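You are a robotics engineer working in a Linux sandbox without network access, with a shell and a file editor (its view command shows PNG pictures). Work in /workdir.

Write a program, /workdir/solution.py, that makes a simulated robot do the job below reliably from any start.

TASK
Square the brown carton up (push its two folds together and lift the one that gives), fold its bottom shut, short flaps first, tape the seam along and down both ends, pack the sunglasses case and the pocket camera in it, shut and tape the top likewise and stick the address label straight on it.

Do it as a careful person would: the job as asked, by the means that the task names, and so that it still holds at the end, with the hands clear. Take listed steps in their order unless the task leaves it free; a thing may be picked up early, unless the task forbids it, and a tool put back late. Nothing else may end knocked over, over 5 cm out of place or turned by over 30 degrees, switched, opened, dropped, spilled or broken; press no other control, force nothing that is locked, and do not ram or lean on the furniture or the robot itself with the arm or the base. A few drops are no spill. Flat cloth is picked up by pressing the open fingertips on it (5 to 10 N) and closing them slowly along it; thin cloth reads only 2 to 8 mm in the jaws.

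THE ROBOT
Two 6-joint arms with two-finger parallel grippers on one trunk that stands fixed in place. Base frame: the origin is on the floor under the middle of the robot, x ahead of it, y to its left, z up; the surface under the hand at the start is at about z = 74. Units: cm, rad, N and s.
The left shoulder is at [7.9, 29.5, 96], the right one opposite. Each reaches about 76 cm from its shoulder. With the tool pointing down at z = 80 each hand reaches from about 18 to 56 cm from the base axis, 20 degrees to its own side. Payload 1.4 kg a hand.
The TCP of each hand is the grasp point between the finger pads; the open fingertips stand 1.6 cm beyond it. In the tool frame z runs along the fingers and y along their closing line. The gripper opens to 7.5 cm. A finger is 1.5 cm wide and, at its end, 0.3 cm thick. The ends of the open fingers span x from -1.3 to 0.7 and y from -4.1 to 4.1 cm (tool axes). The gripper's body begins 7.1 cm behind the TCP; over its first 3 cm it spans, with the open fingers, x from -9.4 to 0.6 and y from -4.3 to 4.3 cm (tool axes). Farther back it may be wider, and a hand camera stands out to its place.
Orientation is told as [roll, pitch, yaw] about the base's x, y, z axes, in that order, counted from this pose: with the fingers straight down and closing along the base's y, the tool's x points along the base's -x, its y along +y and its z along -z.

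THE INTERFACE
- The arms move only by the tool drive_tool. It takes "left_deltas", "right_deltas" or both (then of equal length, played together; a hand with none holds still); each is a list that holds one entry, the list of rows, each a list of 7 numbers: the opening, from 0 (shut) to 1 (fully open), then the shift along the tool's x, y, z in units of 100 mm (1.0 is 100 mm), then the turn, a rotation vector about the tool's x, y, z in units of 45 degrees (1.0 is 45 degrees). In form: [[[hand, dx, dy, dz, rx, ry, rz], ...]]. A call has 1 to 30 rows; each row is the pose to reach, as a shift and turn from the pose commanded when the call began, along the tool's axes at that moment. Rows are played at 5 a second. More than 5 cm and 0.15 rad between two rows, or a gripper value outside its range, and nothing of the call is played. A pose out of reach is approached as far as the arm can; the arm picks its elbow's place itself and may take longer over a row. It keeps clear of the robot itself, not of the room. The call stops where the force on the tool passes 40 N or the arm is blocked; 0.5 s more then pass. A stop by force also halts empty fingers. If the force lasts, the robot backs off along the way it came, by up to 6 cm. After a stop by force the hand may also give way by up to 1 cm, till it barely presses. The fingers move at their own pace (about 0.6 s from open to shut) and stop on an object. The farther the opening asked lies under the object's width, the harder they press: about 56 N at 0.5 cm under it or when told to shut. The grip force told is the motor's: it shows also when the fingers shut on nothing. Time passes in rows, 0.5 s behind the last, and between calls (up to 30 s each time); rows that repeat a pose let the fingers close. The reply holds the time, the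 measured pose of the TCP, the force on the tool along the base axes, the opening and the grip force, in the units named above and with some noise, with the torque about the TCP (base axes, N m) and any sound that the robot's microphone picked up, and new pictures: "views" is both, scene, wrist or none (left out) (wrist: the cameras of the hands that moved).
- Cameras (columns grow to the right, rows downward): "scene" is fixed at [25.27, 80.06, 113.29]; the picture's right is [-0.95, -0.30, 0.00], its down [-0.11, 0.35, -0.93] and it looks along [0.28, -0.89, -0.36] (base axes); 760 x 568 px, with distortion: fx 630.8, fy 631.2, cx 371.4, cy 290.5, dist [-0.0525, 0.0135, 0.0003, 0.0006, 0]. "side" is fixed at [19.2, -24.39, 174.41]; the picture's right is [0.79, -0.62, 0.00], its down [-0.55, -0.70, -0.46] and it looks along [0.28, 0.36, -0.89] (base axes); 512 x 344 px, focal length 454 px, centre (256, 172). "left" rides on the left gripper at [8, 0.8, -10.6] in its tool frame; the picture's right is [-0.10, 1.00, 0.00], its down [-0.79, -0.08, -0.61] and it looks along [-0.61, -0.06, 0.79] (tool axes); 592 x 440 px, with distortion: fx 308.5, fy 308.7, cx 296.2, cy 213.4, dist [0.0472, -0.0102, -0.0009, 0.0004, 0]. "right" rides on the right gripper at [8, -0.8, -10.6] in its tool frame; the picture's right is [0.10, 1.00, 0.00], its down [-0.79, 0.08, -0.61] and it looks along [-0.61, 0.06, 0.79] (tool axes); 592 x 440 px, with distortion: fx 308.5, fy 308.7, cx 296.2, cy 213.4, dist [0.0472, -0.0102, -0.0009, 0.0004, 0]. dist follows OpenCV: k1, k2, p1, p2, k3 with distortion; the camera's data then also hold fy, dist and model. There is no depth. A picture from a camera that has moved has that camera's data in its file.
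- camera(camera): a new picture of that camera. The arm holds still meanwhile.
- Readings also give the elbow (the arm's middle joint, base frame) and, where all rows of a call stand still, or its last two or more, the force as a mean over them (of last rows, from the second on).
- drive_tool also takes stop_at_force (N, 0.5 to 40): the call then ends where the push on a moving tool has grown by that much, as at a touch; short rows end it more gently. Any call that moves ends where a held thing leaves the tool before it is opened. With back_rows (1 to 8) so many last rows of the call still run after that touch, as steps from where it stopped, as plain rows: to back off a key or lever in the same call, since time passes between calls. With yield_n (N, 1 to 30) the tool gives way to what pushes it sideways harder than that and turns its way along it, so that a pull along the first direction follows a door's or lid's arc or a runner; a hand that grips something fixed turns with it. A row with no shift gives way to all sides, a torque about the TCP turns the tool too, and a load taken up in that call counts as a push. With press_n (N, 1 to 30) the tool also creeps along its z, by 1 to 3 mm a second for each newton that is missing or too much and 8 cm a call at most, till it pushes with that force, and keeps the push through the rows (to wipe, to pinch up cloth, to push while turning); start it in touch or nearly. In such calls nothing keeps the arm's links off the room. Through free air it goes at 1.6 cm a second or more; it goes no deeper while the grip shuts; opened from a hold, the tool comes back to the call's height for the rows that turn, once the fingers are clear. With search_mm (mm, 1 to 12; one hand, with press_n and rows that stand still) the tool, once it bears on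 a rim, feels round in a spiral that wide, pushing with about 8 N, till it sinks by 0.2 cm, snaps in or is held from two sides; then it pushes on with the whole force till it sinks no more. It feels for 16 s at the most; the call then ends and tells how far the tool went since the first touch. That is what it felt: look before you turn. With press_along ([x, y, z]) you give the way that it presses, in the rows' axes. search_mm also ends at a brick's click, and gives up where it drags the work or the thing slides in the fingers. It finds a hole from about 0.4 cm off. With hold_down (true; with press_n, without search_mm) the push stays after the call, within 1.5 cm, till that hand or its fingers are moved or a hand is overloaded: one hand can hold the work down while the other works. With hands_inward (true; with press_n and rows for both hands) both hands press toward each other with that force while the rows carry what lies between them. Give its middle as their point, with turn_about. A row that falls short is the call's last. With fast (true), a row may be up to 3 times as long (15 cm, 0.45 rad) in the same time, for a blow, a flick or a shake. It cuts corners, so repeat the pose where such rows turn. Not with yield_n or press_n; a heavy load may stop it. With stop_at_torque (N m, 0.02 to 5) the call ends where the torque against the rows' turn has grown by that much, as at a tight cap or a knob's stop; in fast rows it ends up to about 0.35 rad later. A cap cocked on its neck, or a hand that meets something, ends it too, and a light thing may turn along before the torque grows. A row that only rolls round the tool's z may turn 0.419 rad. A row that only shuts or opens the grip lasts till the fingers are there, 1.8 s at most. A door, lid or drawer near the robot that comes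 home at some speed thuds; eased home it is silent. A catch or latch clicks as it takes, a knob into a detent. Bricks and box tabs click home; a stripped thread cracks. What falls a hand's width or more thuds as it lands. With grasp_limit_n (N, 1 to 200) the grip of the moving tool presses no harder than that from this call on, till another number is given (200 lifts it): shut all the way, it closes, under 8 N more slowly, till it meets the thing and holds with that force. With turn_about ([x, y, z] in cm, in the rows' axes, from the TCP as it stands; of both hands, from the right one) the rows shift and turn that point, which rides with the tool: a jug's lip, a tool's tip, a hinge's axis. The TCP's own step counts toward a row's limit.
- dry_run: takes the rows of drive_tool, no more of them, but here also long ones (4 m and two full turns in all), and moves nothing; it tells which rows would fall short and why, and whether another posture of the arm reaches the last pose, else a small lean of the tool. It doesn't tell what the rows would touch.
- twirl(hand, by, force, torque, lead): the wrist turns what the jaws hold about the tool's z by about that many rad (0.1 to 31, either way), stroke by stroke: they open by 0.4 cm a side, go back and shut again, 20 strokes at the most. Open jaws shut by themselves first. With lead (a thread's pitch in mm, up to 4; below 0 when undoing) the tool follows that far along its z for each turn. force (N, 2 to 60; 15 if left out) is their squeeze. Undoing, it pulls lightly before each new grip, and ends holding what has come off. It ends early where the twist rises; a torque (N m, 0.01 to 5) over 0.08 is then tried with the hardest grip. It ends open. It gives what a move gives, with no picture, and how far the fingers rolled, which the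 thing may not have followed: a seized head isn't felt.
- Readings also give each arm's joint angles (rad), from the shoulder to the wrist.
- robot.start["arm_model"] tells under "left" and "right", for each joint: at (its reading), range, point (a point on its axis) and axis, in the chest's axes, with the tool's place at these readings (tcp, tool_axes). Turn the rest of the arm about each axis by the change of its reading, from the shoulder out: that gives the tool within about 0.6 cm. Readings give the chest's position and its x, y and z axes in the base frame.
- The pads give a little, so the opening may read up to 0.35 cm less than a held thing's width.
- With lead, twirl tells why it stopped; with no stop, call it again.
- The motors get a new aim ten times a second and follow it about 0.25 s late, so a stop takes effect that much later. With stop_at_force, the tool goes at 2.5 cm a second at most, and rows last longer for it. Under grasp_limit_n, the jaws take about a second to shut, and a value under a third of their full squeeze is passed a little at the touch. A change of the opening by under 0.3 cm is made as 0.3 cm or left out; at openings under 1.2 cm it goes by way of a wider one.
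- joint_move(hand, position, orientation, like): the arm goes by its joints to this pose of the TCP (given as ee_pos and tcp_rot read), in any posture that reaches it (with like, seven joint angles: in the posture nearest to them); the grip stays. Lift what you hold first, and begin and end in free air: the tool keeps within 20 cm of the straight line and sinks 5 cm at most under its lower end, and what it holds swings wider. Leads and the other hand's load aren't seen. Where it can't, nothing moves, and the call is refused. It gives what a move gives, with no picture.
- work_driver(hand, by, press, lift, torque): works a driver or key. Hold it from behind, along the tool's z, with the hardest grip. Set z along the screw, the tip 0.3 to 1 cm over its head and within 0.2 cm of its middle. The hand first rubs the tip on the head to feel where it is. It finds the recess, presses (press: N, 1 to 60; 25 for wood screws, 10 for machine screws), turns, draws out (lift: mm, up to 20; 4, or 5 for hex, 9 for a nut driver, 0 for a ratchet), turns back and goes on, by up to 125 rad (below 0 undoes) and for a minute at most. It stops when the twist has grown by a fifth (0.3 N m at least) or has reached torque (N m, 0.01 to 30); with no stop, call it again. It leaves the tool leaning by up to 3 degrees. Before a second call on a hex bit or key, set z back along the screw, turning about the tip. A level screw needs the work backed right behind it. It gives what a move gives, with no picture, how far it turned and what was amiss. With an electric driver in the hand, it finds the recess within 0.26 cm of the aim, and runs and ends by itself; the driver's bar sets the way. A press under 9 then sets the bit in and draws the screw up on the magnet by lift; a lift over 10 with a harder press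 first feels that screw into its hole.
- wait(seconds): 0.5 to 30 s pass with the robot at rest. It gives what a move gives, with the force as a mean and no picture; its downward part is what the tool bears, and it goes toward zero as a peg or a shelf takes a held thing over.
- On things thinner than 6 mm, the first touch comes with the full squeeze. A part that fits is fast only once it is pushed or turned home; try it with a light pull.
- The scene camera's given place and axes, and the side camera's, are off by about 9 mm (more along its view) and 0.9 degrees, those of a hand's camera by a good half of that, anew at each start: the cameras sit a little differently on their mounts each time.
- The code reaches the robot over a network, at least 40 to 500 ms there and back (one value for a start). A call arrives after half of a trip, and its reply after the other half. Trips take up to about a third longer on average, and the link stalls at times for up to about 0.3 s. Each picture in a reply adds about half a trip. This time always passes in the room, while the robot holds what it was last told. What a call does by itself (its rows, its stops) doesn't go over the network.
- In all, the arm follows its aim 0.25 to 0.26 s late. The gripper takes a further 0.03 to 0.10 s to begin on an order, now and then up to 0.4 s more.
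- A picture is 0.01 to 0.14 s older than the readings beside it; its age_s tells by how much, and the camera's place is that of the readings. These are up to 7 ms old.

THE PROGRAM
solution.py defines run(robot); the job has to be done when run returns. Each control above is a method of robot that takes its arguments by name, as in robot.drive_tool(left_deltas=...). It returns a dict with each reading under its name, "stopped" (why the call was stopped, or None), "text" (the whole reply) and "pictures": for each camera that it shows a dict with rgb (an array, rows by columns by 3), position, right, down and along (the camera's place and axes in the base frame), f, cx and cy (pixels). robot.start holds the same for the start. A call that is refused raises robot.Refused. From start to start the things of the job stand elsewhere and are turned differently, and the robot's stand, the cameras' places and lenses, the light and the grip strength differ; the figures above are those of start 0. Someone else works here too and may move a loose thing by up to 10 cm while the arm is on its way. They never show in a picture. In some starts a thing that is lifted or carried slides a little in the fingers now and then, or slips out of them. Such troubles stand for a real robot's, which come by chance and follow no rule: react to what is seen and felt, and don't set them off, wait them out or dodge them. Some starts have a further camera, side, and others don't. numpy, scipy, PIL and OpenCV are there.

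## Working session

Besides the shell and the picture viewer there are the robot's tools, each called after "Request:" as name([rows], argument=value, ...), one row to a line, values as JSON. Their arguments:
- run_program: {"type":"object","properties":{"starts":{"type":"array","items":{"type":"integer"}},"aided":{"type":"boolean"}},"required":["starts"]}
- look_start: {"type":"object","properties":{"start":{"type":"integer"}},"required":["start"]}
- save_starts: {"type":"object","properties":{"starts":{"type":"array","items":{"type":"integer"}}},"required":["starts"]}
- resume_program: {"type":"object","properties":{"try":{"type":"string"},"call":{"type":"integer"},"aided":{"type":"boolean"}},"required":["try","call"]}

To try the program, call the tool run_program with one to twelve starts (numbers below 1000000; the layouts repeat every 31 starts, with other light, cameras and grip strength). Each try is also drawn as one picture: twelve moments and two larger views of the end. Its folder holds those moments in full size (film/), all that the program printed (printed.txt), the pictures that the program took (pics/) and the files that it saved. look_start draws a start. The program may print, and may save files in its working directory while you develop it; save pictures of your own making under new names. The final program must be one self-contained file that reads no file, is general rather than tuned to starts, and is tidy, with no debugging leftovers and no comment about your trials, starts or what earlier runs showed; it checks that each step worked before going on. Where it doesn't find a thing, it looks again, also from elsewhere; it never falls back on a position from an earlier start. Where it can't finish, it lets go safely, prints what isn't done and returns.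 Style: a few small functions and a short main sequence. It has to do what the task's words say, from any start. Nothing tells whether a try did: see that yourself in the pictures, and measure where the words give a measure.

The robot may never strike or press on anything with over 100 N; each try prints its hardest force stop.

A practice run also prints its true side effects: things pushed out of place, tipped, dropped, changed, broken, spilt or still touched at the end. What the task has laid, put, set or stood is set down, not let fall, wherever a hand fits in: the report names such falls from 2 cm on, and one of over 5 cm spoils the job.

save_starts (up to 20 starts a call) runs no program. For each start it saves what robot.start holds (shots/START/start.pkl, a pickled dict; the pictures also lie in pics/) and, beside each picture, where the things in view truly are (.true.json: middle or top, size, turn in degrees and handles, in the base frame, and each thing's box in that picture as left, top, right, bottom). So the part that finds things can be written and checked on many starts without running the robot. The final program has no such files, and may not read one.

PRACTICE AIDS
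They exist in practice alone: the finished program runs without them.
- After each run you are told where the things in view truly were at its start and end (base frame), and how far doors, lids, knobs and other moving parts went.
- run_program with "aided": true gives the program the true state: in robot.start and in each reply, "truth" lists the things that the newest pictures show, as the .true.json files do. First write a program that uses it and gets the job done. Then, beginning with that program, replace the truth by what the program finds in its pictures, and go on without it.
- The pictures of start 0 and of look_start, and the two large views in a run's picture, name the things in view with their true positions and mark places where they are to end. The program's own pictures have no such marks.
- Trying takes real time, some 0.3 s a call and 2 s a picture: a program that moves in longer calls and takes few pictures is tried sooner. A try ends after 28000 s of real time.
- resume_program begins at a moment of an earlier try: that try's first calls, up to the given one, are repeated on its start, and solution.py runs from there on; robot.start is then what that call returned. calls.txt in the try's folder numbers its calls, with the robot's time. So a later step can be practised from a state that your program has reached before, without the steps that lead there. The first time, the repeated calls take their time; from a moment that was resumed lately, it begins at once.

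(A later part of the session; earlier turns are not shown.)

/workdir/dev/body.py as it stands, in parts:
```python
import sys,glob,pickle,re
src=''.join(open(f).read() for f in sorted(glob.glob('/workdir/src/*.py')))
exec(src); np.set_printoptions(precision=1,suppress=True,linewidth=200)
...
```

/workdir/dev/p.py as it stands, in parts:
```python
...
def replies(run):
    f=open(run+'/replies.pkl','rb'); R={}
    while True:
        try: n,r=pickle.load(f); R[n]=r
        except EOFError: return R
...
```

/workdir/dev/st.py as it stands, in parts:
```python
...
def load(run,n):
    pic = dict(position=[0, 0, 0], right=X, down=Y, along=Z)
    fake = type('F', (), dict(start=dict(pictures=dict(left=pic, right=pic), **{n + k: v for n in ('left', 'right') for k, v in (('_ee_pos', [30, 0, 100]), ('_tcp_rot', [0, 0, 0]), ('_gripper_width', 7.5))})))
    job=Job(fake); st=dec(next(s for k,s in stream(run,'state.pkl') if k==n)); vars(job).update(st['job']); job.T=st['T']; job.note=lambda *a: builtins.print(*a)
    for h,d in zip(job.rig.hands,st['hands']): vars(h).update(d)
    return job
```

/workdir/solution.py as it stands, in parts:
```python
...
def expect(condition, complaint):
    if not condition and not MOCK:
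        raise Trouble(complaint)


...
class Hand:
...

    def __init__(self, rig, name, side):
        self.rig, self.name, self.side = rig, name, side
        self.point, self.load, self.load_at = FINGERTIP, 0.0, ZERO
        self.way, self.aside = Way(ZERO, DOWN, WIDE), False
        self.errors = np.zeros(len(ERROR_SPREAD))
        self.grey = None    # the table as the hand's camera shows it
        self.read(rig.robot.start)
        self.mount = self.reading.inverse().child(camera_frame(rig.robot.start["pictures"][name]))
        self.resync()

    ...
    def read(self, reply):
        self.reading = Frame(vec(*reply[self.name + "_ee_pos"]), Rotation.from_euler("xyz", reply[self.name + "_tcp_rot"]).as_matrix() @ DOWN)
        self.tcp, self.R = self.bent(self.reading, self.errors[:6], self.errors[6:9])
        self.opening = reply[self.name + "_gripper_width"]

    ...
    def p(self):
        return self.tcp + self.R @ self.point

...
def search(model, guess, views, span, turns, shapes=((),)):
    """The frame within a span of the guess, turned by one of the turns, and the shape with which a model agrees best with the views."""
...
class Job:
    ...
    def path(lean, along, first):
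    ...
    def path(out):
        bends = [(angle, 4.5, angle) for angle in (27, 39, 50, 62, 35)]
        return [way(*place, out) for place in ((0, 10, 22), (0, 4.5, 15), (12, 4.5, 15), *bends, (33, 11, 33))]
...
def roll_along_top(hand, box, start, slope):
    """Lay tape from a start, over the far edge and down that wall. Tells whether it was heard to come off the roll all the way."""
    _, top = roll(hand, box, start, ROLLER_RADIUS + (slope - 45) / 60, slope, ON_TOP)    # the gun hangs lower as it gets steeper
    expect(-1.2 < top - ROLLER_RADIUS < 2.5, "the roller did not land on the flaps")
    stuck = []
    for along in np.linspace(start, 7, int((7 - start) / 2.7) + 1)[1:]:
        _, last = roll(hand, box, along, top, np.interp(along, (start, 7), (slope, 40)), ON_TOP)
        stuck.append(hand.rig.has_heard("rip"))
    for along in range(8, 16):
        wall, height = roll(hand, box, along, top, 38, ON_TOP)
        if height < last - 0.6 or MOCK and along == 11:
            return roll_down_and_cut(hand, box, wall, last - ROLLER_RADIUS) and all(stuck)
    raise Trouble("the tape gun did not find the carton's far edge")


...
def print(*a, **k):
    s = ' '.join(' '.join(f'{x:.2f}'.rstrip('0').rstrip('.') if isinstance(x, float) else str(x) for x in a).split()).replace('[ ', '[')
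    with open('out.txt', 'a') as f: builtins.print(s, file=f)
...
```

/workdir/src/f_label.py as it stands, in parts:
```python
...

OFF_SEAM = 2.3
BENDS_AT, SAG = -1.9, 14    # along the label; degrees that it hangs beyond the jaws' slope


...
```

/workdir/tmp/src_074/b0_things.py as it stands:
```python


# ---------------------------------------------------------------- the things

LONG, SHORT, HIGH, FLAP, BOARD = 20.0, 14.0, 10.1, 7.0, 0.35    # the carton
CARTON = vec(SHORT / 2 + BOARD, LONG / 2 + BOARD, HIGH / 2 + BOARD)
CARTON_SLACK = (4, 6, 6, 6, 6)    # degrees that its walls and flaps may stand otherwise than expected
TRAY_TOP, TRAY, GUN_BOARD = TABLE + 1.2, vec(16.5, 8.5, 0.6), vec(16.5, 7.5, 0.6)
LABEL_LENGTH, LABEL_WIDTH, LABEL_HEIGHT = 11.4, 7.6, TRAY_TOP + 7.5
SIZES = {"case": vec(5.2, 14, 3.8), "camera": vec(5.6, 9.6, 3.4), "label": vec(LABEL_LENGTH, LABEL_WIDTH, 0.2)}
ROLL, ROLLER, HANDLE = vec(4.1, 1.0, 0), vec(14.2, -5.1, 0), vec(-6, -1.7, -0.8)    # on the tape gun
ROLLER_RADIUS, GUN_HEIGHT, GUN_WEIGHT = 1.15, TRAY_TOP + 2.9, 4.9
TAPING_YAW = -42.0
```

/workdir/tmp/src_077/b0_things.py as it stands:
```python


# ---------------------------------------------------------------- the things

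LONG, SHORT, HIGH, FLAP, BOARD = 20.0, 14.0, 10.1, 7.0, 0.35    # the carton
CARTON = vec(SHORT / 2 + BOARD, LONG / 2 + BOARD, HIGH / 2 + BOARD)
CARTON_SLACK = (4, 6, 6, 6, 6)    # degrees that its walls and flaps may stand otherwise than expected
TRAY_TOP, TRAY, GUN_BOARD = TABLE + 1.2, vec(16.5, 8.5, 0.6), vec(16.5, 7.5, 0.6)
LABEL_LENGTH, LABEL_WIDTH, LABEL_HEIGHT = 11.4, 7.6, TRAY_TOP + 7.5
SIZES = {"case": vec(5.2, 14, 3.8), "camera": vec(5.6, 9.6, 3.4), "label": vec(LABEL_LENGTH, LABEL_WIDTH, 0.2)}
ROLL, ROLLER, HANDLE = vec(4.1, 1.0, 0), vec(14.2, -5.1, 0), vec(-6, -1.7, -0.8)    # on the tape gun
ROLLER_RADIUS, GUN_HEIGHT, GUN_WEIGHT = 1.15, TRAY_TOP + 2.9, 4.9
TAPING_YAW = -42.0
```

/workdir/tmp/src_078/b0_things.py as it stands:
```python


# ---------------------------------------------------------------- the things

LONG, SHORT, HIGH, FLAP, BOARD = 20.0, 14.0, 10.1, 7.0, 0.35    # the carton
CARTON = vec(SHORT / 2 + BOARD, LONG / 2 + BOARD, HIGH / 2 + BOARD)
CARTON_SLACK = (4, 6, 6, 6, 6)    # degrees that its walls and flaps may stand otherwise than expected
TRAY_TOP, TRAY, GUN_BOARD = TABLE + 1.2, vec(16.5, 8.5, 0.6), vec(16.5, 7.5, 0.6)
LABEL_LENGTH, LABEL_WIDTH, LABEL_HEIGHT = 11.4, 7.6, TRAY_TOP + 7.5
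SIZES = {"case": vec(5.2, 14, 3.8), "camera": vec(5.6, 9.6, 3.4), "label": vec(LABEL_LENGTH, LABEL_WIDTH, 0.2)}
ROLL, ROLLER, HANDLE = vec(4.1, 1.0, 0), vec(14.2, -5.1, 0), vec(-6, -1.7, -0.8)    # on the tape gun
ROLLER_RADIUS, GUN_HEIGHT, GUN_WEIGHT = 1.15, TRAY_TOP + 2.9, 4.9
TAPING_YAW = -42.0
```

```bash
cd /workdir; for r in 079_start93 080_start102; do echo "# $r"; grep -E "\] (STOP|heard|plan|at label|pinched \[|lifted|seen hanging|hanging|pressed \[|let go \[|dabbed|seen label)|^[a-z_]*:" runs/$r/out.txt | sed -E 's/ C\[.*//' | cut -c1-150; done; echo; grep -v "seen carton" runs/081_start103/out.txt | sed -E 's/t90 .*//' | cut -c1-150 | head -50
```

```text
# 079_start93
[905] seen label [52.4 -15.7] -173 q80 err[0.3 -0.3]1
[909] plan right -105 -90 15 16 1.11 25 10 -2
[914] at label [52.4, -15.5, 82.7] y96.0 t0 [82.6, 82.8] R[57.4 -17.1 82. ]e[0.1 0.1 0.5]
[915] pinched [52.2, -15.5, 83.8] y96.0 t11 [82.7, 84.9] R[57.4 -17.2 84.5]e[0. 0.1 0.3]
[916] lifted [52.7, -16.0, 95.3] y92.0 t33 [92.1, 98.5] R[57.4 -17.1 98.1]e[0.1 0.1 0.9]
[922] seen hanging [46. 8.3] 96 [1. -1. 0. 5. 1. 3. 11.] q82 err[-1.3 -0.3]-83
[922] hanging [45.9, 7.8, 90.9] y-7.0 t41 [87.0, 94.9] -1.64 R[43.7 3.6 94.5]e[-0.1 -0. 0. ]
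[932] pressed [45.6, 8.3, 86.3] y-1.0 t31 [84.5, 88.2] R[43. 3.4 87.9]e[-0.1 -0.1 -0.1]
[934] let go [45.5, 8.0, 84.7] y-2.0 t5 [84.5, 84.9] R[40.2 4.1 86.9]e[-0.1 0.2 0.9]
[959] dabbed [45.5, 7.9, 84.5] y-2.0 t0 [84.5, 84.5] L[43.1 4.8 86.5]e[0.3 -0.2 0.6]
[967] seen label [44.8 8.3] 89 q56 err[-0.4 0.2]1
[970] seen label [44.9 7.8] 89 q100 err[-0.2 -0.2]1
# 080_start102
[798] seen label [46. -25.] 173 q79 err[0.3 -0.4]1
[806] plan right -97.5 -90 15 16 1.25 25 10 -2
[811] at label [46.4, -25.2, 82.7] y82.0 t0 [82.6, 82.8] R[50.7 -27.5 82.1]e[-0. -0.1 0.4]
[812] pinched [46.3, -25.2, 84.0] y82.0 t12 [82.7, 85.2] R[51. -27.6 84.8]e[-0.3 0. 0.1]
[813] lifted [46.2, -25.6, 95.7] y76.0 t35 [92.2, 99.1] R[50.6 -27.4 98.7]e[0. -0.1 0.3]
[819] seen hanging [36.2 0.2] 100 [1. 0. 0. 4. 2. 5. 14.] q71 err[-2.7 -0.9]-79
[819] hanging [36.6, -0.6, 91.0] y-5.0 t42 [86.9, 95.1] -4.32 R[34.9 -5. 94.8]e[0. 0.1 0. ]
[829] pressed [37.6, -0.2, 86.4] y-1.0 t30 [84.5, 88.3] R[35. -5.1 88. ]e[0. -0.1 0.1]
[831] let go [37.5, -0.6, 84.5] y-1.0 t0 [84.5, 84.6] R[32.4 -4.3 87.6]e[-0.3 -0.1 0.4]
[833] STOP None ['right hand out of reach, approached as far as the arm can: row 1 (row 1: joint 6 at its end (1 is at the shoulder); short by 1.6 cm 
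place_label: an arm fell short of its way
[839] STOP None ['right hand out of reach, approached as far as the arm can: row 2 (row 2: joint 4, 5 at its end (1 is at the shoulder); short by 1.2 
[866] dabbed [37.3, -0.9, 84.5] y-1.0 t0 [84.5, 84.6] L[34.8 -3.8 86.6]e[-0.1 0.1 0.4]
[874] seen label [36.3 -0.5] 90 q100 err[-0.3 -0.2]1

[493] seen case [54.4 -22. ] -90 q65 err[0.2 -0.4]-1
[494] slide case [-5. -0. 0.] 0.83 [0.8 0.1 -0.6] [0.2 -1. -0. ] [0.2 0. -1. ] C[48.2,13.9,79.2]y-54
[499] slid [56.0, -20.8, 77.1] R[53.6 -22.2 78.4]e[0.8 0.2 0.6] C[48.2,13.9,79.2]y-54
[500] slid [56.5, -18.3, 77.1] R[54.3 -19.2 78.5]e[0.1 -0.3 0.5] C[48.2,13.9,79.2]y-54
[501] slid [56.3, -15.7, 77.1] R[54.1 -16.6 78.5]e[0.3 -0.4 0.5] C[48.2,13.9,79.2]y-54
[507] seen case [55.3 -16.8] -87 q67 err[0.3 -0.3]2
[508] grip case 1 [0. -3.1 -0.8] [0.1 0.1 -1. ] C[48.2,13.9,79.2]y-54
[511] seen case [55.3 -16.7] -88 q64 err[0.3 -0.3]1
[516] gripped [56.3, -15.6, 77.2] R[52.3 -16.9 76.5]e[-0. -0. -0.2]w5.32 C[48.2,13.9,79.2]y-54
[521] over R[41.1 11.1 98. ]e[-0. 0.1 0.1]w5.22 C[48.2,13.9,79.2]y-54
[522] down [43.6, 9.1, 87.7] R[41. 11.2 88.2]e[0.1 -0. -0.1]w5.22 C[48.2,13.9,79.2]y-54
[523] down [43.8, 9.3, 82.7] R[41.3 11.5 83.2]e[-0. -0.1 -0.3]w5.22 C[48.2,13.9,79.2]y-54
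[524] down [43.4, 8.9, 79.1] R[40.8 11.2 79.6]e[0.3 0. 0.6]w5.22 C[48.2,13.9,79.2]y-54
[525] down [44.0, 9.3, 78.4] R[41.5 11.5 78.7]e[-0.4 -0.3 -1.5]w5.19 C[48.2,13.9,79.2]y-54
[526] down [43.7, 8.9, 76.9] R[41.2 11.4 76.6]e[-0. -0.2 -0.7]w5.2 C[48.2,13.9,79.2]y-54
[527] released [43.8, 8.9, 76.6] R[41.2 11.4 76.2]e[-0.1 -0.2 -0.2] C[48.2,13.9,79.2]y-54
[532] == pack_case C[48.2,13.9,79.2]y-54
[539] slid [40.6, 6.0, 76.6] R[40.6 10.3 80.1]e[0. 0. 0.2] C[48.0,13.9,79.2]y-54
[548] seen camera [56.1 -7.8] -90 q66 err[0.6 -0.3]-1
[549] slide camera [0. -3. 0.] 1 [0.3 0.1 -0.9] [-0.9 -0.4 -0.3] [0.2 0.1 -1. ] C[48.0,13.9,79.2]y-54
[553] slid [56.8, -6.8, 76.9] R[55. -8.2 78.3]e[1.1 0.4 0.3] C[48.0,13.9,79.2]y-54
[554] slid [56.2, -6.8, 76.9] R[54. -8. 78.3]e[0.5 0.2 0.3] C[48.0,13.9,79.2]y-54
[555] slid [54.6, -6.8, 76.9] R[52.5 -8. 78.3]e[0.6 0.1 0.3] C[48.0,13.9,79.2]y-54
[561] seen camera [53.9 -7.6] -89 q87 err[0.6 -0.1]0
[562] grip camera 0.61 [-0. -2.1 -0.6] [-0.1 0.1 -1. ] C[48.0,13.9,79.2]y-54
[565] seen camera [53.9 -7.7] -88 q84 err[0.7 -0.2]1
[570] gripped [54.7, -6.9, 76.9] R[51.8 -7.7 76.3]e[0. -0. -0.]w5.75 C[48.0,13.9,79.2]y-54
[576] over R[41.2 10.9 98.2]e[-0. -0. -0.1]w5.75 C[48.0,13.9,79.2]y-54
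[577] down [43.2, 9.2, 88.1] R[41.1 11. 88.2]e[0.1 -0.1 -0.1]w5.75 C[48.0,13.9,79.2]y-54
[578] down [43.5, 9.5, 82.9] R[41.4 11.2 83. ]e[0. -0.2 -0.1]w5.75 C[48.0,13.9,79.2]y-54
[579] down [45.1, 10.8, 79.9] R[43.1 12.6 79.9]e[0.4 -0. 0.3]w5.71 C[48.0,14.0,79.2]y-54
[580] down [45.4, 10.9, 77.6] R[43.4 12.7 77.6]e[0.1 -0.2 -0.4]w5.71 C[48.2,14.1,79.2]y-53
[581] down [45.7, 11.2, 77.6] R[43.7 13. 77.3]e[-0.2 -0.5 -1.4]w5.75 C[48.3,14.2,79.2]y-52
[582] released [46.0, 11.5, 76.4] R[44. 13.3 77. ]e[-0.5 -0.7 -1.1] C[48.5,14.5,79.2]y-50
[587] == pack_camera C[48.5,14.5,79.2]y-50
```

```bash
cd /workdir && cat > dev/final <<'E'
#!/usr/bin/env python3
# builds the tidy solution.py from src/
import glob,re,ast,collections,sys
s=''.join(open(f).read() for f in sorted(glob.glob('/workdir/src/*.py')))
s=re.sub(r'^ *(job|self|hand\.rig\.job)\.(note|snap|seen)\(.*\n','',s,flags=re.M)
for a in (' and not MOCK',' or MOCK and along == 11',' or MOCK'): s=s.replace(a,'')
s=re.sub(r'\n+# -----','\n\n\n# -----',s)
assert not re.search(r'MOCK|\.note\b|\.seen\(|\.lab\(|\.where\(|\.snap\b',s)
t=ast.parse(s)
uses=collections.Counter([n.id for n in ast.walk(t) if isinstance(n,ast.Name) and isinstance(n.ctx,ast.Load)]+[n.attr for n in ast.walk(t) if isinstance(n,ast.Attribute) and isinstance(n.ctx,ast.Load)])
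for n in ast.walk(t):
    if isinstance(n,(ast.FunctionDef,ast.ClassDef)) and not uses[n.name] and n.name not in('run','__init__'): print('unused',n.name)
    if isinstance(n,ast.Attribute) and isinstance(n.ctx,ast.Store) and not uses[n.attr]: print('unused attr',n.attr)
    if isinstance(n,(ast.FunctionDef,ast.Module)):
        st={m.id for m in ast.walk(n) if isinstance(m,ast.Name) and isinstance(m.ctx,ast.Store)}|({a.arg for a in n.args.args} if hasattr(n,'args') else set())
        ld={m.id for m in ast.walk(n) if isinstance(m,ast.Name) and isinstance(m.ctx,ast.Load)}
        if st-ld-{'_','self'}: print('unused in',getattr(n,'name','module'),st-ld-{'_','self'})
import builtins
defined={m.id for m in ast.walk(t) if isinstance(m,ast.Name) and isinstance(m.ctx,ast.Store)}|{m.name for m in ast.walk(t) if isinstance(m,(ast.FunctionDef,ast.ClassDef,ast.ExceptHandler))}|{m.arg for m in ast.walk(t) if isinstance(m,ast.arg)}|{m.asname or m.name for m in ast.walk(t) if isinstance(m,ast.alias)}|set(dir(builtins))
print('undefined',{m.id for m in ast.walk(t) if isinstance(m,ast.Name)}-defined)
open(sys.argv[1] if len(sys.argv)>1 else '/workdir/solution.py','w').write(s); print(s.count('\n'),'lines; longest',max(map(len,s.split('\n'))))
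E
chmod +x dev/final; dev/final; grep -n "#" solution.py | grep -v -- "-----" | sed -E 's/:.*  #/ #/' ; cat dev/mock | head -70
```

```text
unused in module {'weight', 'LABEL_HEIGHT'}
undefined set()
1994 lines; longest 165
125 # N cm per degree
126 # joint offsets, the arm's shift, the camera's shift and turn
128 # what the arms stand on
224 # the table as the hand's camera shows it
440 # the carton
442 # degrees that its walls and flaps may stand otherwise than expected
446 # on the tape gun
453:# Each colour is a line between two shades (log red/green, log blue/green), a width, and a range of log brightness against the table's.
781 # edge points share their errors, so they count for less
809 # what still lies on the tray
810 # the angle between the carton's walls
811 # how far the left, right, far and near flap are folded in
812 # after how many moves
1364 # in the hand that tapes with it
1366 # the roller's push
1490 # the gun hangs lower as it gets steeper
1568 # lifts the hand's camera clear of the short flap
1569 # of the fingertips over the item's underside
1760 # along the label; degrees that it hangs beyond the jaws' slope
1872 # it lies down in line with the end that is held
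#!/usr/bin/env python3
# mock [layouts]: plays solution.py on an ideal robot; reports the worst reach margin and gaps per step
import sys,os,pickle,builtins,glob,json,inspect
import numpy as np
sys.path.insert(0,'/workdir/dev'); import col
os.makedirs('/workdir/tmp/dry',exist_ok=True); os.chdir('/workdir/tmp/dry')
M={}; exec(compile(open('/workdir/solution.py').read(),'sol','exec'),M); M['MOCK']=True; M['RESUME']=None; M['print']=lambda *a,**k: print(*a) if 'Traceback' in str(a[0]) or 'File' in str(a[0]) else None
Z=M['Z']; vec=M['vec']; Frame=M['Frame']
class Mock:
    def __init__(s,n):
        s.start=pickle.load(open(f'/workdir/shots/{n}/start.pkl','rb')); S=col.scene(n); T=S['T']
        if 'blue tape gun' not in T:
            p=S['c']+S['Q']@[0,10,0]; T['blue tape gun']={'name':'blue tape gun','centre':[S['c'][0]+3,p[1]+abs(S['Q'][1,0])*12+11,78.1],'yaw':0}
        s.n=n; s.start['truth']=list(T.values()); s.r={k:v for k,v in s.start.items() if k!='truth'}; s.worst={}; s.S=S; s.calls=0; s.pushed={}; s.rows=0
        s.c={h:(np.array(s.r[h+'_ee_pos']),col.rpy2R(s.r[h+'_tcp_rot']),7.5) for h in col.HANDS}
    def low(s,kind,v,lim):
        if v<lim:
            st=[f for f in inspect.stack(0) if f.filename=='sol' and 'job' in f.frame.f_locals and f.function not in('call','approach','withdraw','step','run','experiment')]
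            k=(st[0].function if st else '-',kind); 
            if v<s.worst.get(k,(99,))[0]: s.worst[k]=(round(float(v),1),st[0].lineno if st else 0)
    def drive_tool(s,**kw):
        s.calls+=1; job=inspect.stack(0)[2].frame.f_locals['self'].job; rig=job.rig
        rows={h:kw[h+'_deltas'][0] for h in col.HANDS if h+'_deltas' in kw}; c0=dict(s.c); n=len(next(iter(rows.values()))); s.rows+=n+3
        for i in range(n):
            for h,rr in rows.items():
                p0,R0,_=c0[h]; s.c[h]=(p0+R0@np.array(rr[i][1:4])*10,R0@M['matrix'](np.array(rr[i][4:])*np.pi/4),round(rr[i][0]*7.5))
            if i%2 and i<n-1: continue
            A={}
            for h,H in zip(col.HANDS,rig.hands):
                A[h],m=col.arm(h,*s.c[h])
                if h in rows:
                    s.low(h[0]+'.reach',M['arm_joints'](H.side,*s.c[h][:2])[1],3)
                    N=A[h][np.linalg.norm(A[h][:,:3]-s.c[h][0],axis=1)<26]; s.low(h[0]+'.deck',M['clearance'](N,[M['DECK']]),0.5)
                    if not H.way.push.any() and not s.pushed.get(h):
                        B=A[h]
                        if h=='left' and np.linalg.norm(H.point)>10: B=np.vstack([B,col.put(col.GUN,s.c[h][0]+s.c[h][1]@H.point,s.c[h][1]@M['GUN_AXES'])]); A[h]=B
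                        B=B[np.linalg.norm(B[:,:3]-s.c[h][0],axis=1)>(3+s.c[h][2]/3 if 'grasp_limit_n' not in kw else 9)]
                        if job.leaflet and not H.load: s.low(h[0]+'.things',M['clearance'](B,job.blocks()),0)
                        N=B[np.linalg.norm(B[:,:3]-s.c[h][0],axis=1)<26]
                        s.low(h[0]+'.table',(B[:,2]-B[:,3]).min()-74,0.5)
                        s.low(h[0]+'.leaflet',M['clearance'](N,[(Frame(vec(max(62,s.S['c'][0]+17)+6.3,s.S['c'][1]-7,87),M['turn'](M['Y'],25)),vec(0.3,24,15))]),0.5)
            if len(rows)==2 or not any(H.way.push.any() for H in rig.hands) or 1:
                if not all(H.way.push.any() for H in rig.hands): s.low('arms',col.gap(A['left'],A['right']),1)
        for h,H in zip(col.HANDS,rig.hands):
            s.pushed[h]=H.way.push.any(); s.r[h+'_ee_pos']=list(H.way.p-H.way.R@H.point); s.r[h+'_tcp_rot']=list(col.R2rpy(H.way.R)); s.r[h+'_gripper_width']=H.way.grip
        s.r.update(stopped=None,text='',pictures={}); return dict(s.r)
    def wait(s,**kw): return dict(s.r,stopped=None,text='')
    def camera(s,camera): return dict(stopped=None,text='',pictures={camera:None})
EDGES=[29.3, 24, 22, 24, 29.3, 26, 28, 30, 35, 28, 34.3, 29.3, 28.3, 30, 29.3, 24, 27, 29, 29.5, 22, 26, 29.8, 18, 30.5, 23, 23, 19.5, 26, 26, 18, 30]
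def find(job,what,model,guess,hands,*a,**k):
    T=job.rig.T; lv=M['level']
    if job.leaflet is None: t=M['true_frame'](T,what); guess=lv(*t.p[:2],guess.p[2],t.yaw)
    if len(hands)==1:
        h,w=M['next_viewpoint'](job,hands,guess.p,[]); job.rig.travel({h:w,h.other:M['rest_way'](h.other,15)})
    job.rig.travel({h:M['rest_way'](h) for h in job.rig.hands})
    S=k.get('shapes',[()]); job.k=getattr(job,'k',0)+(len(S)>1)
    return guess,S[(0,0,2,-1)[min(job.k,3)] if len(S)>1 else -1],[]
def know(job):
    S=job.rig.robot.S; job.carton=M['level'](*S['c'][:2],74,S['yaw']); job.rig.travel({h:M['above'](h,h.way,103) for h in job.rig.hands}); return job.rig.robot.n
M['Job'].last_look=lambda *a:a[-1]; M['take_views']=lambda *a:[None]; M['TrueJob'].seen=lambda *a:None; M['fit']=lambda sc,g,*a:(g*0,[1]); M['locate']=lambda m,b,*a:(b,vec(0,88,88,53,53),1); Mock.Refused=KeyError
M['seam_gapes']=lambda *a:True; M['Job'].find=find; M['get_to_know_arms']=know; M['table_edge']=EDGES.__getitem__; M['Job'].find_hanging_label=lambda job,hand,guess:guess
def note(job,tag,*a):
    if tag in os.environ.get('TAGS','').split(): print(job.rig.robot.n,tag,*[round(float(x),1) if isinstance(x,float) else x for x in a],flush=True)
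M['TrueJob'].note=note
W={}
M["Rig"].T0=1
def one(n):
    m=Mock(n); M['run'](m); return n,m.worst,m.calls,m.rows
import multiprocessing as mp
for n,w,calls,rows in mp.Pool(os.cpu_count()).map(one,[int(a) for a in sys.argv[1:]] or range(31)):
```

```bash
cd /workdir && python3 - <<'E'
import sys
sys.path.insert(0,'/workdir/dev'); from ed import *
sub('src/b0_things.py','LABEL_LENGTH, LABEL_WIDTH, LABEL_HEIGHT = 11.4, 7.6, TRAY_TOP + 7.5\n','LABEL_LENGTH, LABEL_WIDTH = 11.4, 7.6\nBENDS_AT, SAG = -1.9, 14    # where along it a held label bends, and by how many degrees\n')
sub('src/f_label.py','''OFF_SEAM = 2.3
BENDS_AT, SAG = -1.9, 14    # along the label; degrees that it hangs beyond the jaws' slope
''','''OFF_SEAM = 2.3    # from the seam to the label's middle
''')
E
dev/final && cat > dev/replay <<'E'
#!/usr/bin/env python3
# replay run: feeds a dev run's recorded replies to solution.py, as a smoke test
import sys,glob,pickle,json,runpy,cv2,numpy as np,time
d=glob.glob('/workdir/runs/'+sys.argv[1])[0]; R={}
f=open(d+'/replies.pkl','rb')
while True:
    try: k,r=pickle.load(f); r.pop('truth',0); R[k]=r
    except EOFError: break
def pic(p): return dict(json.load(open(p[:-4]+'.json')),rgb=cv2.imread(p)[:,:,::-1])
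P=sorted(glob.glob(d+'/pics/*.png')); first=[p for p in P if p.split('/')[-1].startswith('000')]; P=[p for p in P if p not in first]
class Robot:
    class Refused(Exception): pass
    n=0; start=pickle.load(open(f"/workdir/shots/{d.split('start')[-1]}/start.pkl",'rb'))
    def __getattr__(s,name):
        def call(**kw):
            s.n+=1
            while s.n in R and (name=='camera')==('left_ee_pos' in R[s.n]):
                print('out of step at',s.n,name)
                if name!='camera': s.n-=1; return s.last
                s.n+=1
            if s.n not in R: raise s.Refused('end of record')
            r=dict(R[s.n])
            if name=='camera': r['pictures']={kw['camera']:pic(P.pop(0))}
            else: s.last=r
            return r
        return call
r=Robot(); runpy.run_path('/workdir/solution.py')['run'](r); print(r.n,'of',len(R))
E
chmod +x dev/replay; ls runs/078_start100/pics | head -8; ls shots | tr '\n' ' '
```

```text
unused in module {'weight'}
undefined set()
1994 lines; longest 165
000_left.json
000_left.png
000_right.json
000_right.png
000_scene.json
000_scene.png
000_side.json
000_side.png
0 1 10 11 12 13 14 15 16 17 18 19 2 20 21 22 23 24 25 26 27 28 29 3 30 4 5 6 7 8 9 
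```

Request:
save_starts(starts=[100])

```text
shots/100: start.pkl, pics/000_scene.true.json, pics/000_right.true.json, pics/000_left.true.json, pics/000_side.true.json
```

```bash
cd /workdir && time dev/replay 078_start100 2>&1 | tail -20
```

```text
out of step at 842 camera
out of step at 843 camera
out of step at 844 camera
out of step at 845 camera
out of step at 847 drive_tool
out of step at 847 wait
out of step at 847 wait
out of step at 847 wait
out of step at 849 wait
out of step at 849 wait
out of step at 849 wait
out of step at 850 drive_tool
out of step at 850 wait
out of step at 850 wait
out of step at 850 wait
place_label: end of record
place_label: end of record
place_label: end of record
Not done: stick label
859 of 850
real	0m26.604s
user	0m27.115s
sys	0m0.220s
```

Request:
run_program(starts=[107,108,110,112,113,114,116,117,120,121,122,123])

```text
start 107: the program ran to its end; ended at 1415 s after 874 calls; force stops 0; side effects: none; picture: runs/083_start107/film.png
truly, at the start (base frame, cm): brown carton middle [51.9, 15.9, 74.2], turned -91.0 degrees; sunglasses case middle [50.3, -18.1, 77.1], turned -93.0 degrees; brown carton inside top [47.4, 16.0, 81.3], turned -91.0 degrees; pocket camera middle [42.0, -17.7, 76.9], turned -93.0 degrees; address label middle [62.1, -18.6, 82.7], turned -93.0 degrees; brown carton front bottom flap middle [43.3, 16.0, 74.2], turned to 0.0 degrees (shut 90.0, open 0.0); brown carton left bottom flap middle [43.7, 19.0, 74.8], turned to 0.0 degrees (shut 90.0, open 0.0); brown carton back bottom flap middle [43.1, 2.0, 75.1], turned to 0.0 degrees (shut 90.0, open 0.0); brown carton right bottom flap middle [43.4, -1.0, 74.4], turned to -0.0 degrees (shut 90.0, open 0.0);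 brown carton left wall middle [51.9, 18.9, 74.8], turned to 2.0 degrees (shut 90.0, open 0.0); brown carton back wall middle [51.7, 1.9, 75.1], turned to 178.0 degrees (shut 90.0, open 0.0); brown carton right wall middle [51.7, -1.1, 74.4], turned to 2.0 degrees (shut 90.0, open 0.0); blue tape gun middle [48.8, 36.2, 78.1], turned -3.0 degrees; tape gun board middle [49.4, 36.1, 74.6], turned -93.0 degrees; brown carton left top flap middle [60.2, 18.8, 74.8], turned to 0.0 degrees (shut 90.0, open 0.0); brown carton front top flap middle [60.5, 15.8, 74.2], turned to 0.0 degrees (shut 90.0, open 0.0)
truly, at the end (base frame, cm): brown carton middle [45.3, 1.2, 79.2], turned -131.0 degrees; sunglasses case middle [36.7, 8.8, 76.6], turned 50.0 degrees; brown carton inside top [39.8, 5.9, 74.8], turned -131.0 degrees; pocket camera middle [43.3, 4.3, 76.4], turned 50.0 degrees; address label middle [41.5, 4.1, 84.5], turned -40.0 degrees; brown carton back top flap middle [36.9, 8.1, 84.3], turned to 90.2 degrees (shut 90.0, open 0.0); brown carton right top flap middle [35.3, 0.9, 83.9], turned to 90.0 degrees (shut 90.0, open 0.0); brown carton back wall middle [34.2, 10.4, 79.2], turned to 91.4 degrees (shut 90.0, open 0.0); brown carton left top flap middle [44.1, 10.8, 83.9], turned to 90.0 degrees (shut 90.0, open 0.0); brown carton front top flap middle [42.6, 3.6, 84.3], turned to 90.3 degrees (shut 90.0, open 0.0); brown carton right wall middle [33.1, -1.9, 79.2], turned to 88.6 degrees (shut 90.0, open 0.0); brown carton left wall middle [46.4, 13.5, 79.2], turned to 88.6 degrees (shut 90.0, open 0.0); brown carton back bottom flap middle [36.9, 8.1, 74.2], turned to 90.0 degrees (shut 90.0, open 0.0); brown carton left bottom flap middle [44.1, 10.8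, 74.5], turned to 89.7 degrees (shut 90.0, open 0.0); brown carton front bottom flap middle [42.6, 3.6, 74.2], turned to 90.0 degrees (shut 90.0, open 0.0)
truly, parts that move: brown carton front bottom flap turns from 90 (shut) to 0 (open) degrees: 0 at the start, 0 to 90.4 on the way, 90 at the end; brown carton left bottom flap turns from 90 (shut) to 0 (open) degrees: 0 at the start, 0 to 147.2 on the way, 89.7 at the end; brown carton back bottom flap turns from 90 (shut) to 0 (open) degrees: 0 at the start, -13.7 to 90.3 on the way, 90 at the end; brown carton right bottom flap turns from 90 (shut) to 0 (open) degrees: -0 at the start, -0 to 148.1 on the way, 89.7 at the end; brown carton left wall turns from 90 (shut) to 0 (open) degrees: 2 at the start, 2 to 135 on the way, 88.6 at the end; brown carton back wall turns from 90 (shut) to 0 (open) degrees: 178 at the start, 45 to 178 on the way, 91.4 at the end; brown carton right wall turns from 90 (shut) to 0 (open) degrees: 2 at the start, 2 to 135 on the way, 88.6 at the end; brown carton left top flap turns from 90 (shut) to 0 (open) degrees: 0 at the start, 0 to 138.2 on the way, 90 at the end
The carton is packed, taped and labelled.

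start 108: the program ran to its end; ended at 1542 s after 848 calls; force stops 0; side effects: none; picture: runs/083_start108/film.png
truly, at the start (base frame, cm): brown carton middle [42.8, 9.9, 74.2], turned -93.0 degrees; sunglasses case middle [49.8, -32.9, 77.1], turned -105.0 degrees; brown carton inside top [38.3, 10.2, 81.3], turned -93.0 degrees; pocket camera middle [41.8, -30.8, 76.9], turned -105.0 degrees; address label middle [61.2, -35.8, 82.7], turned -105.0 degrees; brown carton front bottom flap middle [34.1, 10.4, 74.2], turned to 0.0 degrees (shut 90.0, open 0.0); brown carton left bottom flap middle [34.7, 13.3, 74.8], turned to 0.0 degrees (shut 90.0, open 0.0); brown carton back bottom flap middle [33.5, -3.6, 75.1], turned to 0.0 degrees (shut 90.0, open 0.0); brown carton right bottom flap middle [33.7, -6.6, 74.4], turned to -0.0 degrees (shut 90.0, open 0.0); brown carton left wall middle [42.9, 12.9, 74.8], turned to 2.0 degrees (shut 90.0, open 0.0); brown carton back wall middle [42.1, -4.0, 75.1], turned to 178.0 degrees (shut 90.0, open 0.0); brown carton right wall middle [41.9, -7.1, 74.4], turned to 2.0 degrees (shut 90.0, open 0.0); brown carton left top flap middle [51.2, 12.5, 74.8], turned to 0.0 degrees (shut 90.0, open 0.0); brown carton front top flap middle [51.4, 9.5, 74.2], turned to 0.0 degrees (shut 90.0, open 0.0); brown carton back top flap middle [50.7, -4.5, 75.1], turned to 0.0 degrees (shut 90.0, open 0.0); brown carton right top flap middle [50.2, -7.4, 74.4], turned to -0.0 degrees (shut 90.0, open 0.0)
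truly, at the end (base frame, cm): brown carton middle [44.4, -5.2, 79.2], turned -130.0 degrees; sunglasses case middle [36.0, 2.6, 76.6], turned 50.0 degrees; brown carton inside top [38.8, -0.6, 74.8], turned -130.0 degrees; pocket camera middle [41.9, -2.3, 76.4], turned 50.0 degrees; address label middle [40.4, -2.4, 84.5], turned -38.0 degrees; brown carton right top flap middle [34.6, -5.7, 83.9], turned to 90.0 degrees (shut 90.0, open 0.0); brown carton back top flap middle [36.0, 1.6, 84.3], turned to 90.2 degrees (shut 90.0, open 0.0); brown carton right wall middle [32.3, -8.4, 79.2], turned to 89.4 degrees (shut 90.0, open 0.0); brown carton front top flap middle [41.6, -2.9, 84.3], turned to 90.3 degrees (shut 90.0, open 0.0); brown carton back wall middle [33.2, 3.9, 79.2], turned to 90.6 degrees (shut 90.0, open 0.0); brown carton left top flap middle [43.0, 4.5, 83.9], turned to 90.0 degrees (shut 90.0, open 0.0); brown carton left wall middle [45.3, 7.2, 79.2], turned to 89.4 degrees (shut 90.0, open 0.0); brown carton back bottom flap middle [36.0, 1.6, 74.2], turned to 90.0 degrees (shut 90.0, open 0.0); brown carton front bottom flap middle [41.6, -2.9, 74.2], turned to 90.0 degrees (shut 90.0, open 0.0); brown carton left bottom flap middle [43.0, 4.5, 74.5], turned to 89.7 degrees (shut 90.0, open 0.0); blue tape gun middle [44.8, 31.2, 78.1], turned 4.0 degrees
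truly, parts that move: brown carton front bottom flap turns from 90 (shut) to 0 (open) degrees: 0 at the start, 0 to 90.4 on the way, 90 at the end; brown carton left bottom flap turns from 90 (shut) to 0 (open) degrees: 0 at the start, 0 to 147.3 on the way, 89.7 at the end; brown carton back bottom flap turns from 90 (shut) to 0 (open) degrees: 0 at the start, -5.2 to 90.3 on the way, 90 at the end; brown carton right bottom flap turns from 90 (shut) to 0 (open) degrees: -0 at the start, -0 to 148.3 on the way, 89.7 at the end; brown carton left wall turns from 90 (shut) to 0 (open) degrees: 2 at the start, 2 to 135 on the way, 89.4 at the end; brown carton back wall turns from 90 (shut) to 0 (open) degrees: 178 at the start, 45 to 178 on the way, 90.6 at the end; brown carton right wall turns from 90 (shut) to 0 (open) degrees: 2 at the start, 2 to 135 on the way, 89.4 at the end; brown carton left top flap turns from 90 (shut) to 0 (open) degrees: 0 at the start, 0 to 138.2 on the way, 90 at the end
The carton is packed, taped and labelled.

start 110: the program ran to its end; ended at 1417 s after 892 calls; force stops 0; side effects: none; picture: runs/083_start110/film.png
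truly, at the start (base frame, cm): brown carton middle [49.5, 20.4, 74.2], turned -92.0 degrees; sunglasses case middle [41.4, -28.2, 77.1], turned -28.0 degrees; brown carton inside top [45.1, 20.5, 81.3], turned -92.0 degrees; pocket camera middle [37.5, -35.5, 76.9], turned -28.0 degrees; address label middle [46.9, -17.8, 82.7], turned -28.0 degrees; brown carton back bottom flap middle [40.5, 6.6, 75.1], turned to 0.0 degrees (shut 90.0, open 0.0); brown carton front bottom flap middle [40.9, 20.6, 74.2], turned to 0.0 degrees (shut 90.0, open 0.0); brown carton left bottom flap middle [41.4, 23.6, 74.8], turned to 0.0 degrees (shut 90.0, open 0.0); brown carton right bottom flap middle [40.8, 3.6, 74.4], turned to -0.0 degrees (shut 90.0, open 0.0); brown carton back wall middle [49.1, 6.4, 75.1], turned to 178.0 degrees (shut 90.0, open 0.0); brown carton left wall middle [49.6, 23.4, 74.8], turned to 2.0 degrees (shut 90.0, open 0.0); brown carton right wall middle [49.0, 3.3, 74.4], turned to 2.0 degrees (shut 90.0, open 0.0); lost property board middle [43.5, -24.2, 74.6], turned -28.0 degrees; blue tape gun middle [43.1, 40.8, 78.1], turned 4.0 degrees; brown carton back top flap middle [57.7, 6.1, 75.1], turned to 0.0 degrees (shut 90.0, open 0.0); brown carton left top flap middle [57.9, 23.1, 74.8], turned to 0.0 degrees (shut 90.0, open 0.0)
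truly, at the end (base frame, cm): brown carton middle [45.4, -0.3, 79.2], turned -132.0 degrees; sunglasses case middle [37.4, 7.5, 76.6], turned -135.0 degrees; brown carton inside top [40.1, 4.5, 74.8], turned -132.0 degrees; pocket camera middle [43.6, 3.0, 76.4], turned -131.0 degrees; address label middle [41.5, 3.0, 84.5], turned -42.0 degrees; brown carton back top flap middle [37.3, 6.8, 84.3], turned to 90.3 degrees (shut 90.0, open 0.0); brown carton right top flap middle [35.5, -0.4, 83.9], turned to 90.0 degrees (shut 90.0, open 0.0); brown carton back wall middle [34.6, 9.2, 79.2], turned to 91.2 degrees (shut 90.0, open 0.0); brown carton right wall middle [33.1, -3.1, 79.2], turned to 88.8 degrees (shut 90.0, open 0.0); brown carton left top flap middle [44.5, 9.3, 83.9], turned to 90.0 degrees (shut 90.0, open 0.0); brown carton front top flap middle [42.8, 2.1, 84.3], turned to 90.3 degrees (shut 90.0, open 0.0); brown carton left wall middle [46.9, 11.9, 79.2], turned to 88.8 degrees (shut 90.0, open 0.0); brown carton back bottom flap middle [37.3, 6.8, 74.2], turned to 90.0 degrees (shut 90.0, open 0.0); label feeder middle [48.1, -15.5, 78.9], turned -28.0 degrees; lost property board middle [43.5, -24.2, 74.6], turned -28.0 degrees; brown carton left bottom flap middle [44.5, 9.3, 74.5], turned to 89.7 degrees (shut 90.0, open 0.0)
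truly, parts that move: brown carton back bottom flap turns from 90 (shut) to 0 (open) degrees: 0 at the start, -24.2 to 90.3 on the way, 90 at the end; brown carton front bottom flap turns from 90 (shut) to 0 (open) degrees: 0 at the start, -3.8 to 90.4 on the way, 90 at the end; brown carton left bottom flap turns from 90 (shut) to 0 (open) degrees: 0 at the start, 0 to 147.8 on the way, 89.7 at the end; brown carton right bottom flap turns from 90 (shut) to 0 (open) degrees: -0 at the start, -0 to 148.2 on the way, 89.7 at the end; brown carton back wall turns from 90 (shut) to 0 (open) degrees: 178 at the start, 45 to 178 on the way, 91.2 at the end; brown carton left wall turns from 90 (shut) to 0 (open) degrees: 2 at the start, 2 to 135 on the way, 88.8 at the end; brown carton right wall turns from 90 (shut) to 0 (open) degrees: 2 at the start, 2 to 135 on the way, 88.8 at the end; brown carton back top flap turns from 90 (shut) to 0 (open) degrees: 0 at the start, -3.7 to 90.3 on the way, 90.3 at the end
tape_seam: stopped in row 6 (left hand): the held thing left the tool; the commanded pose is now the measured one
The carton is packed, taped and labelled.

start 112: the program ran to its end; ended at 1736 s after 874 calls; force stops 0; side effects: none; picture: runs/083_start112/film.png
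truly, at the start (base frame, cm): brown carton middle [39.9, 15.4, 74.2], turned -96.0 degrees; sunglasses case middle [42.2, -23.8, 77.1], turned -172.0 degrees; brown carton inside top [35.5, 15.8, 81.3], turned -96.0 degrees; pocket camera middle [41.0, -15.6, 76.9], turned -172.0 degrees; address label middle [43.9, -35.5, 82.7], turned -172.0 degrees; brown carton right bottom flap middle [30.0, -0.7, 74.4], turned to -0.0 degrees (shut 90.0, open 0.0); brown carton right wall middle [38.2, -1.6, 74.4], turned to 2.0 degrees (shut 90.0, open 0.0); brown carton left bottom flap middle [32.0, 19.2, 74.8], turned to 0.0 degrees (shut 90.0, open 0.0); brown carton front bottom flap middle [31.3, 16.2, 74.2], turned to 0.0 degrees (shut 90.0, open 0.0); brown carton back bottom flap middle [29.9, 2.3, 75.1], turned to 0.0 degrees (shut 90.0, open 0.0); brown carton back wall middle [38.5, 1.4, 75.1], turned to 178.0 degrees (shut 90.0, open 0.0); brown carton left wall middle [40.2, 18.4, 74.8], turned to 2.0 degrees (shut 90.0, open 0.0); brown carton right top flap middle [46.4, -2.4, 74.4], turned to -0.0 degrees (shut 90.0, open 0.0); brown carton back top flap middle [47.1, 0.6, 75.1], turned to 0.0 degrees (shut 90.0, open 0.0); lost property board middle [42.8, -28.3, 74.6], turned -172.0 degrees; brown carton left top flap middle [48.4, 17.5, 74.8], turned to 0.0 degrees (shut 90.0, open 0.0)
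truly, at the end (base frame, cm): brown carton middle [44.2, -2.0, 79.2], turned -129.0 degrees; sunglasses case middle [36.1, 6.2, 76.6], turned 51.0 degrees; pocket camera middle [42.4, 1.4, 76.4], turned 49.0 degrees; address label middle [40.2, 0.9, 84.5], turned -40.0 degrees; brown carton back top flap middle [35.7, 4.7, 84.3], turned to 90.2 degrees (shut 90.0, open 0.0); brown carton right top flap middle [34.4, -2.6, 83.9], turned to 90.0 degrees (shut 90.0, open 0.0); brown carton back wall middle [33.0, 6.9, 79.2], turned to 91.0 degrees (shut 90.0, open 0.0); brown carton right wall middle [32.1, -5.4, 79.2], turned to 89.0 degrees (shut 90.0, open 0.0); brown carton left top flap middle [42.8, 7.6, 83.9], turned to 90.0 degrees (shut 90.0, open 0.0); brown carton front top flap middle [41.5, 0.3, 84.3], turned to 90.3 degrees (shut 90.0, open 0.0); brown carton left wall middle [45.0, 10.4, 79.2], turned to 89.0 degrees (shut 90.0, open 0.0); brown carton back bottom flap middle [35.7, 4.7, 74.2], turned to 90.0 degrees (shut 90.0, open 0.0); brown carton left bottom flap middle [42.8, 7.6, 74.5], turned to 89.7 degrees (shut 90.0, open 0.0); lost property board middle [42.8, -28.3, 74.6], turned -172.0 degrees; brown carton front bottom flap middle [41.5, 0.3, 74.2], turned to 90.0 degrees (shut 90.0, open 0.0); label feeder middle [44.2, -38.1, 78.9], turned -172.0 degrees
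truly, parts that move: brown carton right bottom flap turns from 90 (shut) to 0 (open) degrees: -0 at the start, -0 to 148.1 on the way, 89.7 at the end; brown carton right wall turns from 90 (shut) to 0 (open) degrees: 2 at the start, 2 to 135 on the way, 89 at the end; brown carton left bottom flap turns from 90 (shut) to 0 (open) degrees: 0 at the start, 0 to 146.5 on the way, 89.7 at the end; brown carton front bottom flap turns from 90 (shut) to 0 (open) degrees: 0 at the start, -2.3 to 90.4 on the way, 90 at the end; brown carton back bottom flap turns from 90 (shut) to 0 (open) degrees: 0 at the start, -23.1 to 90.3 on the way, 90 at the end; brown carton back wall turns from 90 (shut) to 0 (open) degrees: 178 at the start, 45 to 178 on the way, 91 at the end; brown carton left wall turns from 90 (shut) to 0 (open) degrees: 2 at the start, 2 to 135 on the way, 89 at the end; brown carton right top flap turns from 90 (shut) to 0 (open) degrees: -0 at the start, -0 to 147.3 on the way, 90 at the end
The carton is packed, taped and labelled.

start 113: the program ran to its end; ended at 1568 s after 879 calls; force stops 0; side effects: none; picture: runs/083_start113/film.png
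truly, at the start (base frame, cm): brown carton middle [46.5, 12.5, 74.2], turned -78.0 degrees; sunglasses case middle [47.6, -28.4, 77.1], turned -89.0 degrees; brown carton inside top [42.2, 11.6, 81.3], turned -78.0 degrees; pocket camera middle [39.3, -28.5, 76.9], turned -89.0 degrees; address label middle [59.4, -28.2, 82.7], turned -89.0 degrees; brown carton front bottom flap middle [38.1, 10.8, 74.2], turned to 0.0 degrees (shut 90.0, open 0.0); brown carton left bottom flap middle [37.8, 13.8, 74.8], turned to 0.0 degrees (shut 90.0, open 0.0); brown carton back bottom flap middle [40.9, -2.9, 75.1], turned to 0.0 degrees (shut 90.0, open 0.0); brown carton right bottom flap middle [41.8, -5.8, 74.4], turned to -0.0 degrees (shut 90.0, open 0.0); brown carton left wall middle [45.9, 15.5, 74.8], turned to 2.0 degrees (shut 90.0, open 0.0); brown carton back wall middle [49.3, -1.2, 75.1], turned to 178.0 degrees (shut 90.0, open 0.0); brown carton right wall middle [49.9, -4.2, 74.4], turned to 2.0 degrees (shut 90.0, open 0.0); brown carton left top flap middle [54.0, 17.1, 74.8], turned to 0.0 degrees (shut 90.0, open 0.0); brown carton front top flap middle [55.0, 14.3, 74.2], turned to 0.0 degrees (shut 90.0, open 0.0); blue tape gun middle [42.3, 33.5, 78.1], turned 1.0 degrees; tape gun board middle [43.0, 33.5, 74.6], turned -89.0 degrees
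truly, at the end (base frame, cm): brown carton middle [44.7, -4.5, 79.2], turned -130.0 degrees; sunglasses case middle [36.3, 2.9, 76.6], turned 48.0 degrees; brown carton inside top [39.2, 0.2, 74.8], turned -130.0 degrees; pocket camera middle [42.4, -1.5, 76.4], turned 50.0 degrees; address label middle [37.7, 1.3, 84.5], turned -39.0 degrees; brown carton right top flap middle [34.8, -5.0, 83.9], turned to 89.9 degrees (shut 90.0, open 0.0); brown carton back top flap middle [36.3, 2.3, 84.3], turned to 90.2 degrees (shut 90.0, open 0.0); brown carton right wall middle [32.6, -7.7, 79.2], turned to 89.1 degrees (shut 90.0, open 0.0); brown carton back wall middle [33.5, 4.6, 79.2], turned to 90.9 degrees (shut 90.0, open 0.0); brown carton front top flap middle [41.9, -2.2, 84.3], turned to 90.2 degrees (shut 90.0, open 0.0); brown carton left top flap middle [43.4, 5.1, 83.9], turned to 89.9 degrees (shut 90.0, open 0.0); brown carton left wall middle [45.7, 7.9, 79.2], turned to 89.1 degrees (shut 90.0, open 0.0); brown carton back bottom flap middle [36.3, 2.3, 74.2], turned to 90.0 degrees (shut 90.0, open 0.0); brown carton left bottom flap middle [43.4, 5.1, 74.5], turned to 89.7 degrees (shut 90.0, open 0.0); blue tape gun middle [41.9, 33.5, 78.1], turned 1.0 degrees; brown carton front bottom flap middle [41.9, -2.2, 74.2], turned to 90.0 degrees (shut 90.0, open 0.0)
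truly, parts that move: brown carton front bottom flap turns from 90 (shut) to 0 (open) degrees: 0 at the start, 0 to 90.3 on the way, 90 at the end; brown carton left bottom flap turns from 90 (shut) to 0 (open) degrees: 0 at the start, 0 to 147.4 on the way, 89.7 at the end; brown carton back bottom flap turns from 90 (shut) to 0 (open) degrees: 0 at the start, -11.3 to 90.3 on the way, 90 at the end; brown carton right bottom flap turns from 90 (shut) to 0 (open) degrees: -0 at the start, -0 to 147.6 on the way, 89.7 at the end; brown carton left wall turns from 90 (shut) to 0 (open) degrees: 2 at the start, 2 to 135 on the way, 89.1 at the end; brown carton back wall turns from 90 (shut) to 0 (open) degrees: 178 at the start, 45 to 178 on the way, 90.9 at the end; brown carton right wall turns from 90 (shut) to 0 (open) degrees: 2 at the start, 2 to 135 on the way, 89.1 at the end; brown carton left top flap turns from 90 (shut) to 0 (open) degrees: 0 at the start, 0 to 138.2 on the way, 89.9 at the end
pack_case: stopped in row 5 (right hand): the held thing left the tool; the commanded pose is now the measured one
The carton is packed, taped and labelled.

start 114: the program ran to its end; ended at 1423 s after 871 calls; force stops 0; side effects: none; picture: runs/083_start114/film.png
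truly, at the start (base frame, cm): brown carton middle [47.7, 28.0, 74.2], turned -85.0 degrees; sunglasses case middle [54.8, -18.6, 77.1], turned -104.0 degrees; brown carton inside top [43.3, 27.6, 81.3], turned -85.0 degrees; pocket camera middle [46.8, -16.7, 76.9], turned -104.0 degrees; address label middle [66.3, -21.4, 82.7], turned -104.0 degrees; brown carton front bottom flap middle [39.1, 27.3, 74.2], turned to 0.0 degrees (shut 90.0, open 0.0); brown carton left bottom flap middle [39.3, 30.3, 74.8], turned to 0.0 degrees (shut 90.0, open 0.0); brown carton back bottom flap middle [40.3, 13.3, 75.1], turned to 0.0 degrees (shut 90.0, open 0.0); brown carton left wall middle [47.5, 31.0, 74.8], turned to 2.0 degrees (shut 90.0, open 0.0); brown carton right bottom flap middle [40.9, 10.4, 74.4], turned to -0.0 degrees (shut 90.0, open 0.0); brown carton back wall middle [48.9, 14.0, 75.1], turned to 178.0 degrees (shut 90.0, open 0.0); brown carton right wall middle [49.1, 11.0, 74.4], turned to 2.0 degrees (shut 90.0, open 0.0); brown carton left top flap middle [55.7, 31.6, 74.8], turned to 0.0 degrees (shut 90.0, open 0.0); brown carton front top flap middle [56.3, 28.7, 74.2], turned to 0.0 degrees (shut 90.0, open 0.0); brown carton back top flap middle [57.5, 14.7, 75.1], turned to 0.0 degrees (shut 90.0, open 0.0); brown carton right top flap middle [57.3, 11.7, 74.4], turned to -0.0 degrees (shut 90.0, open 0.0)
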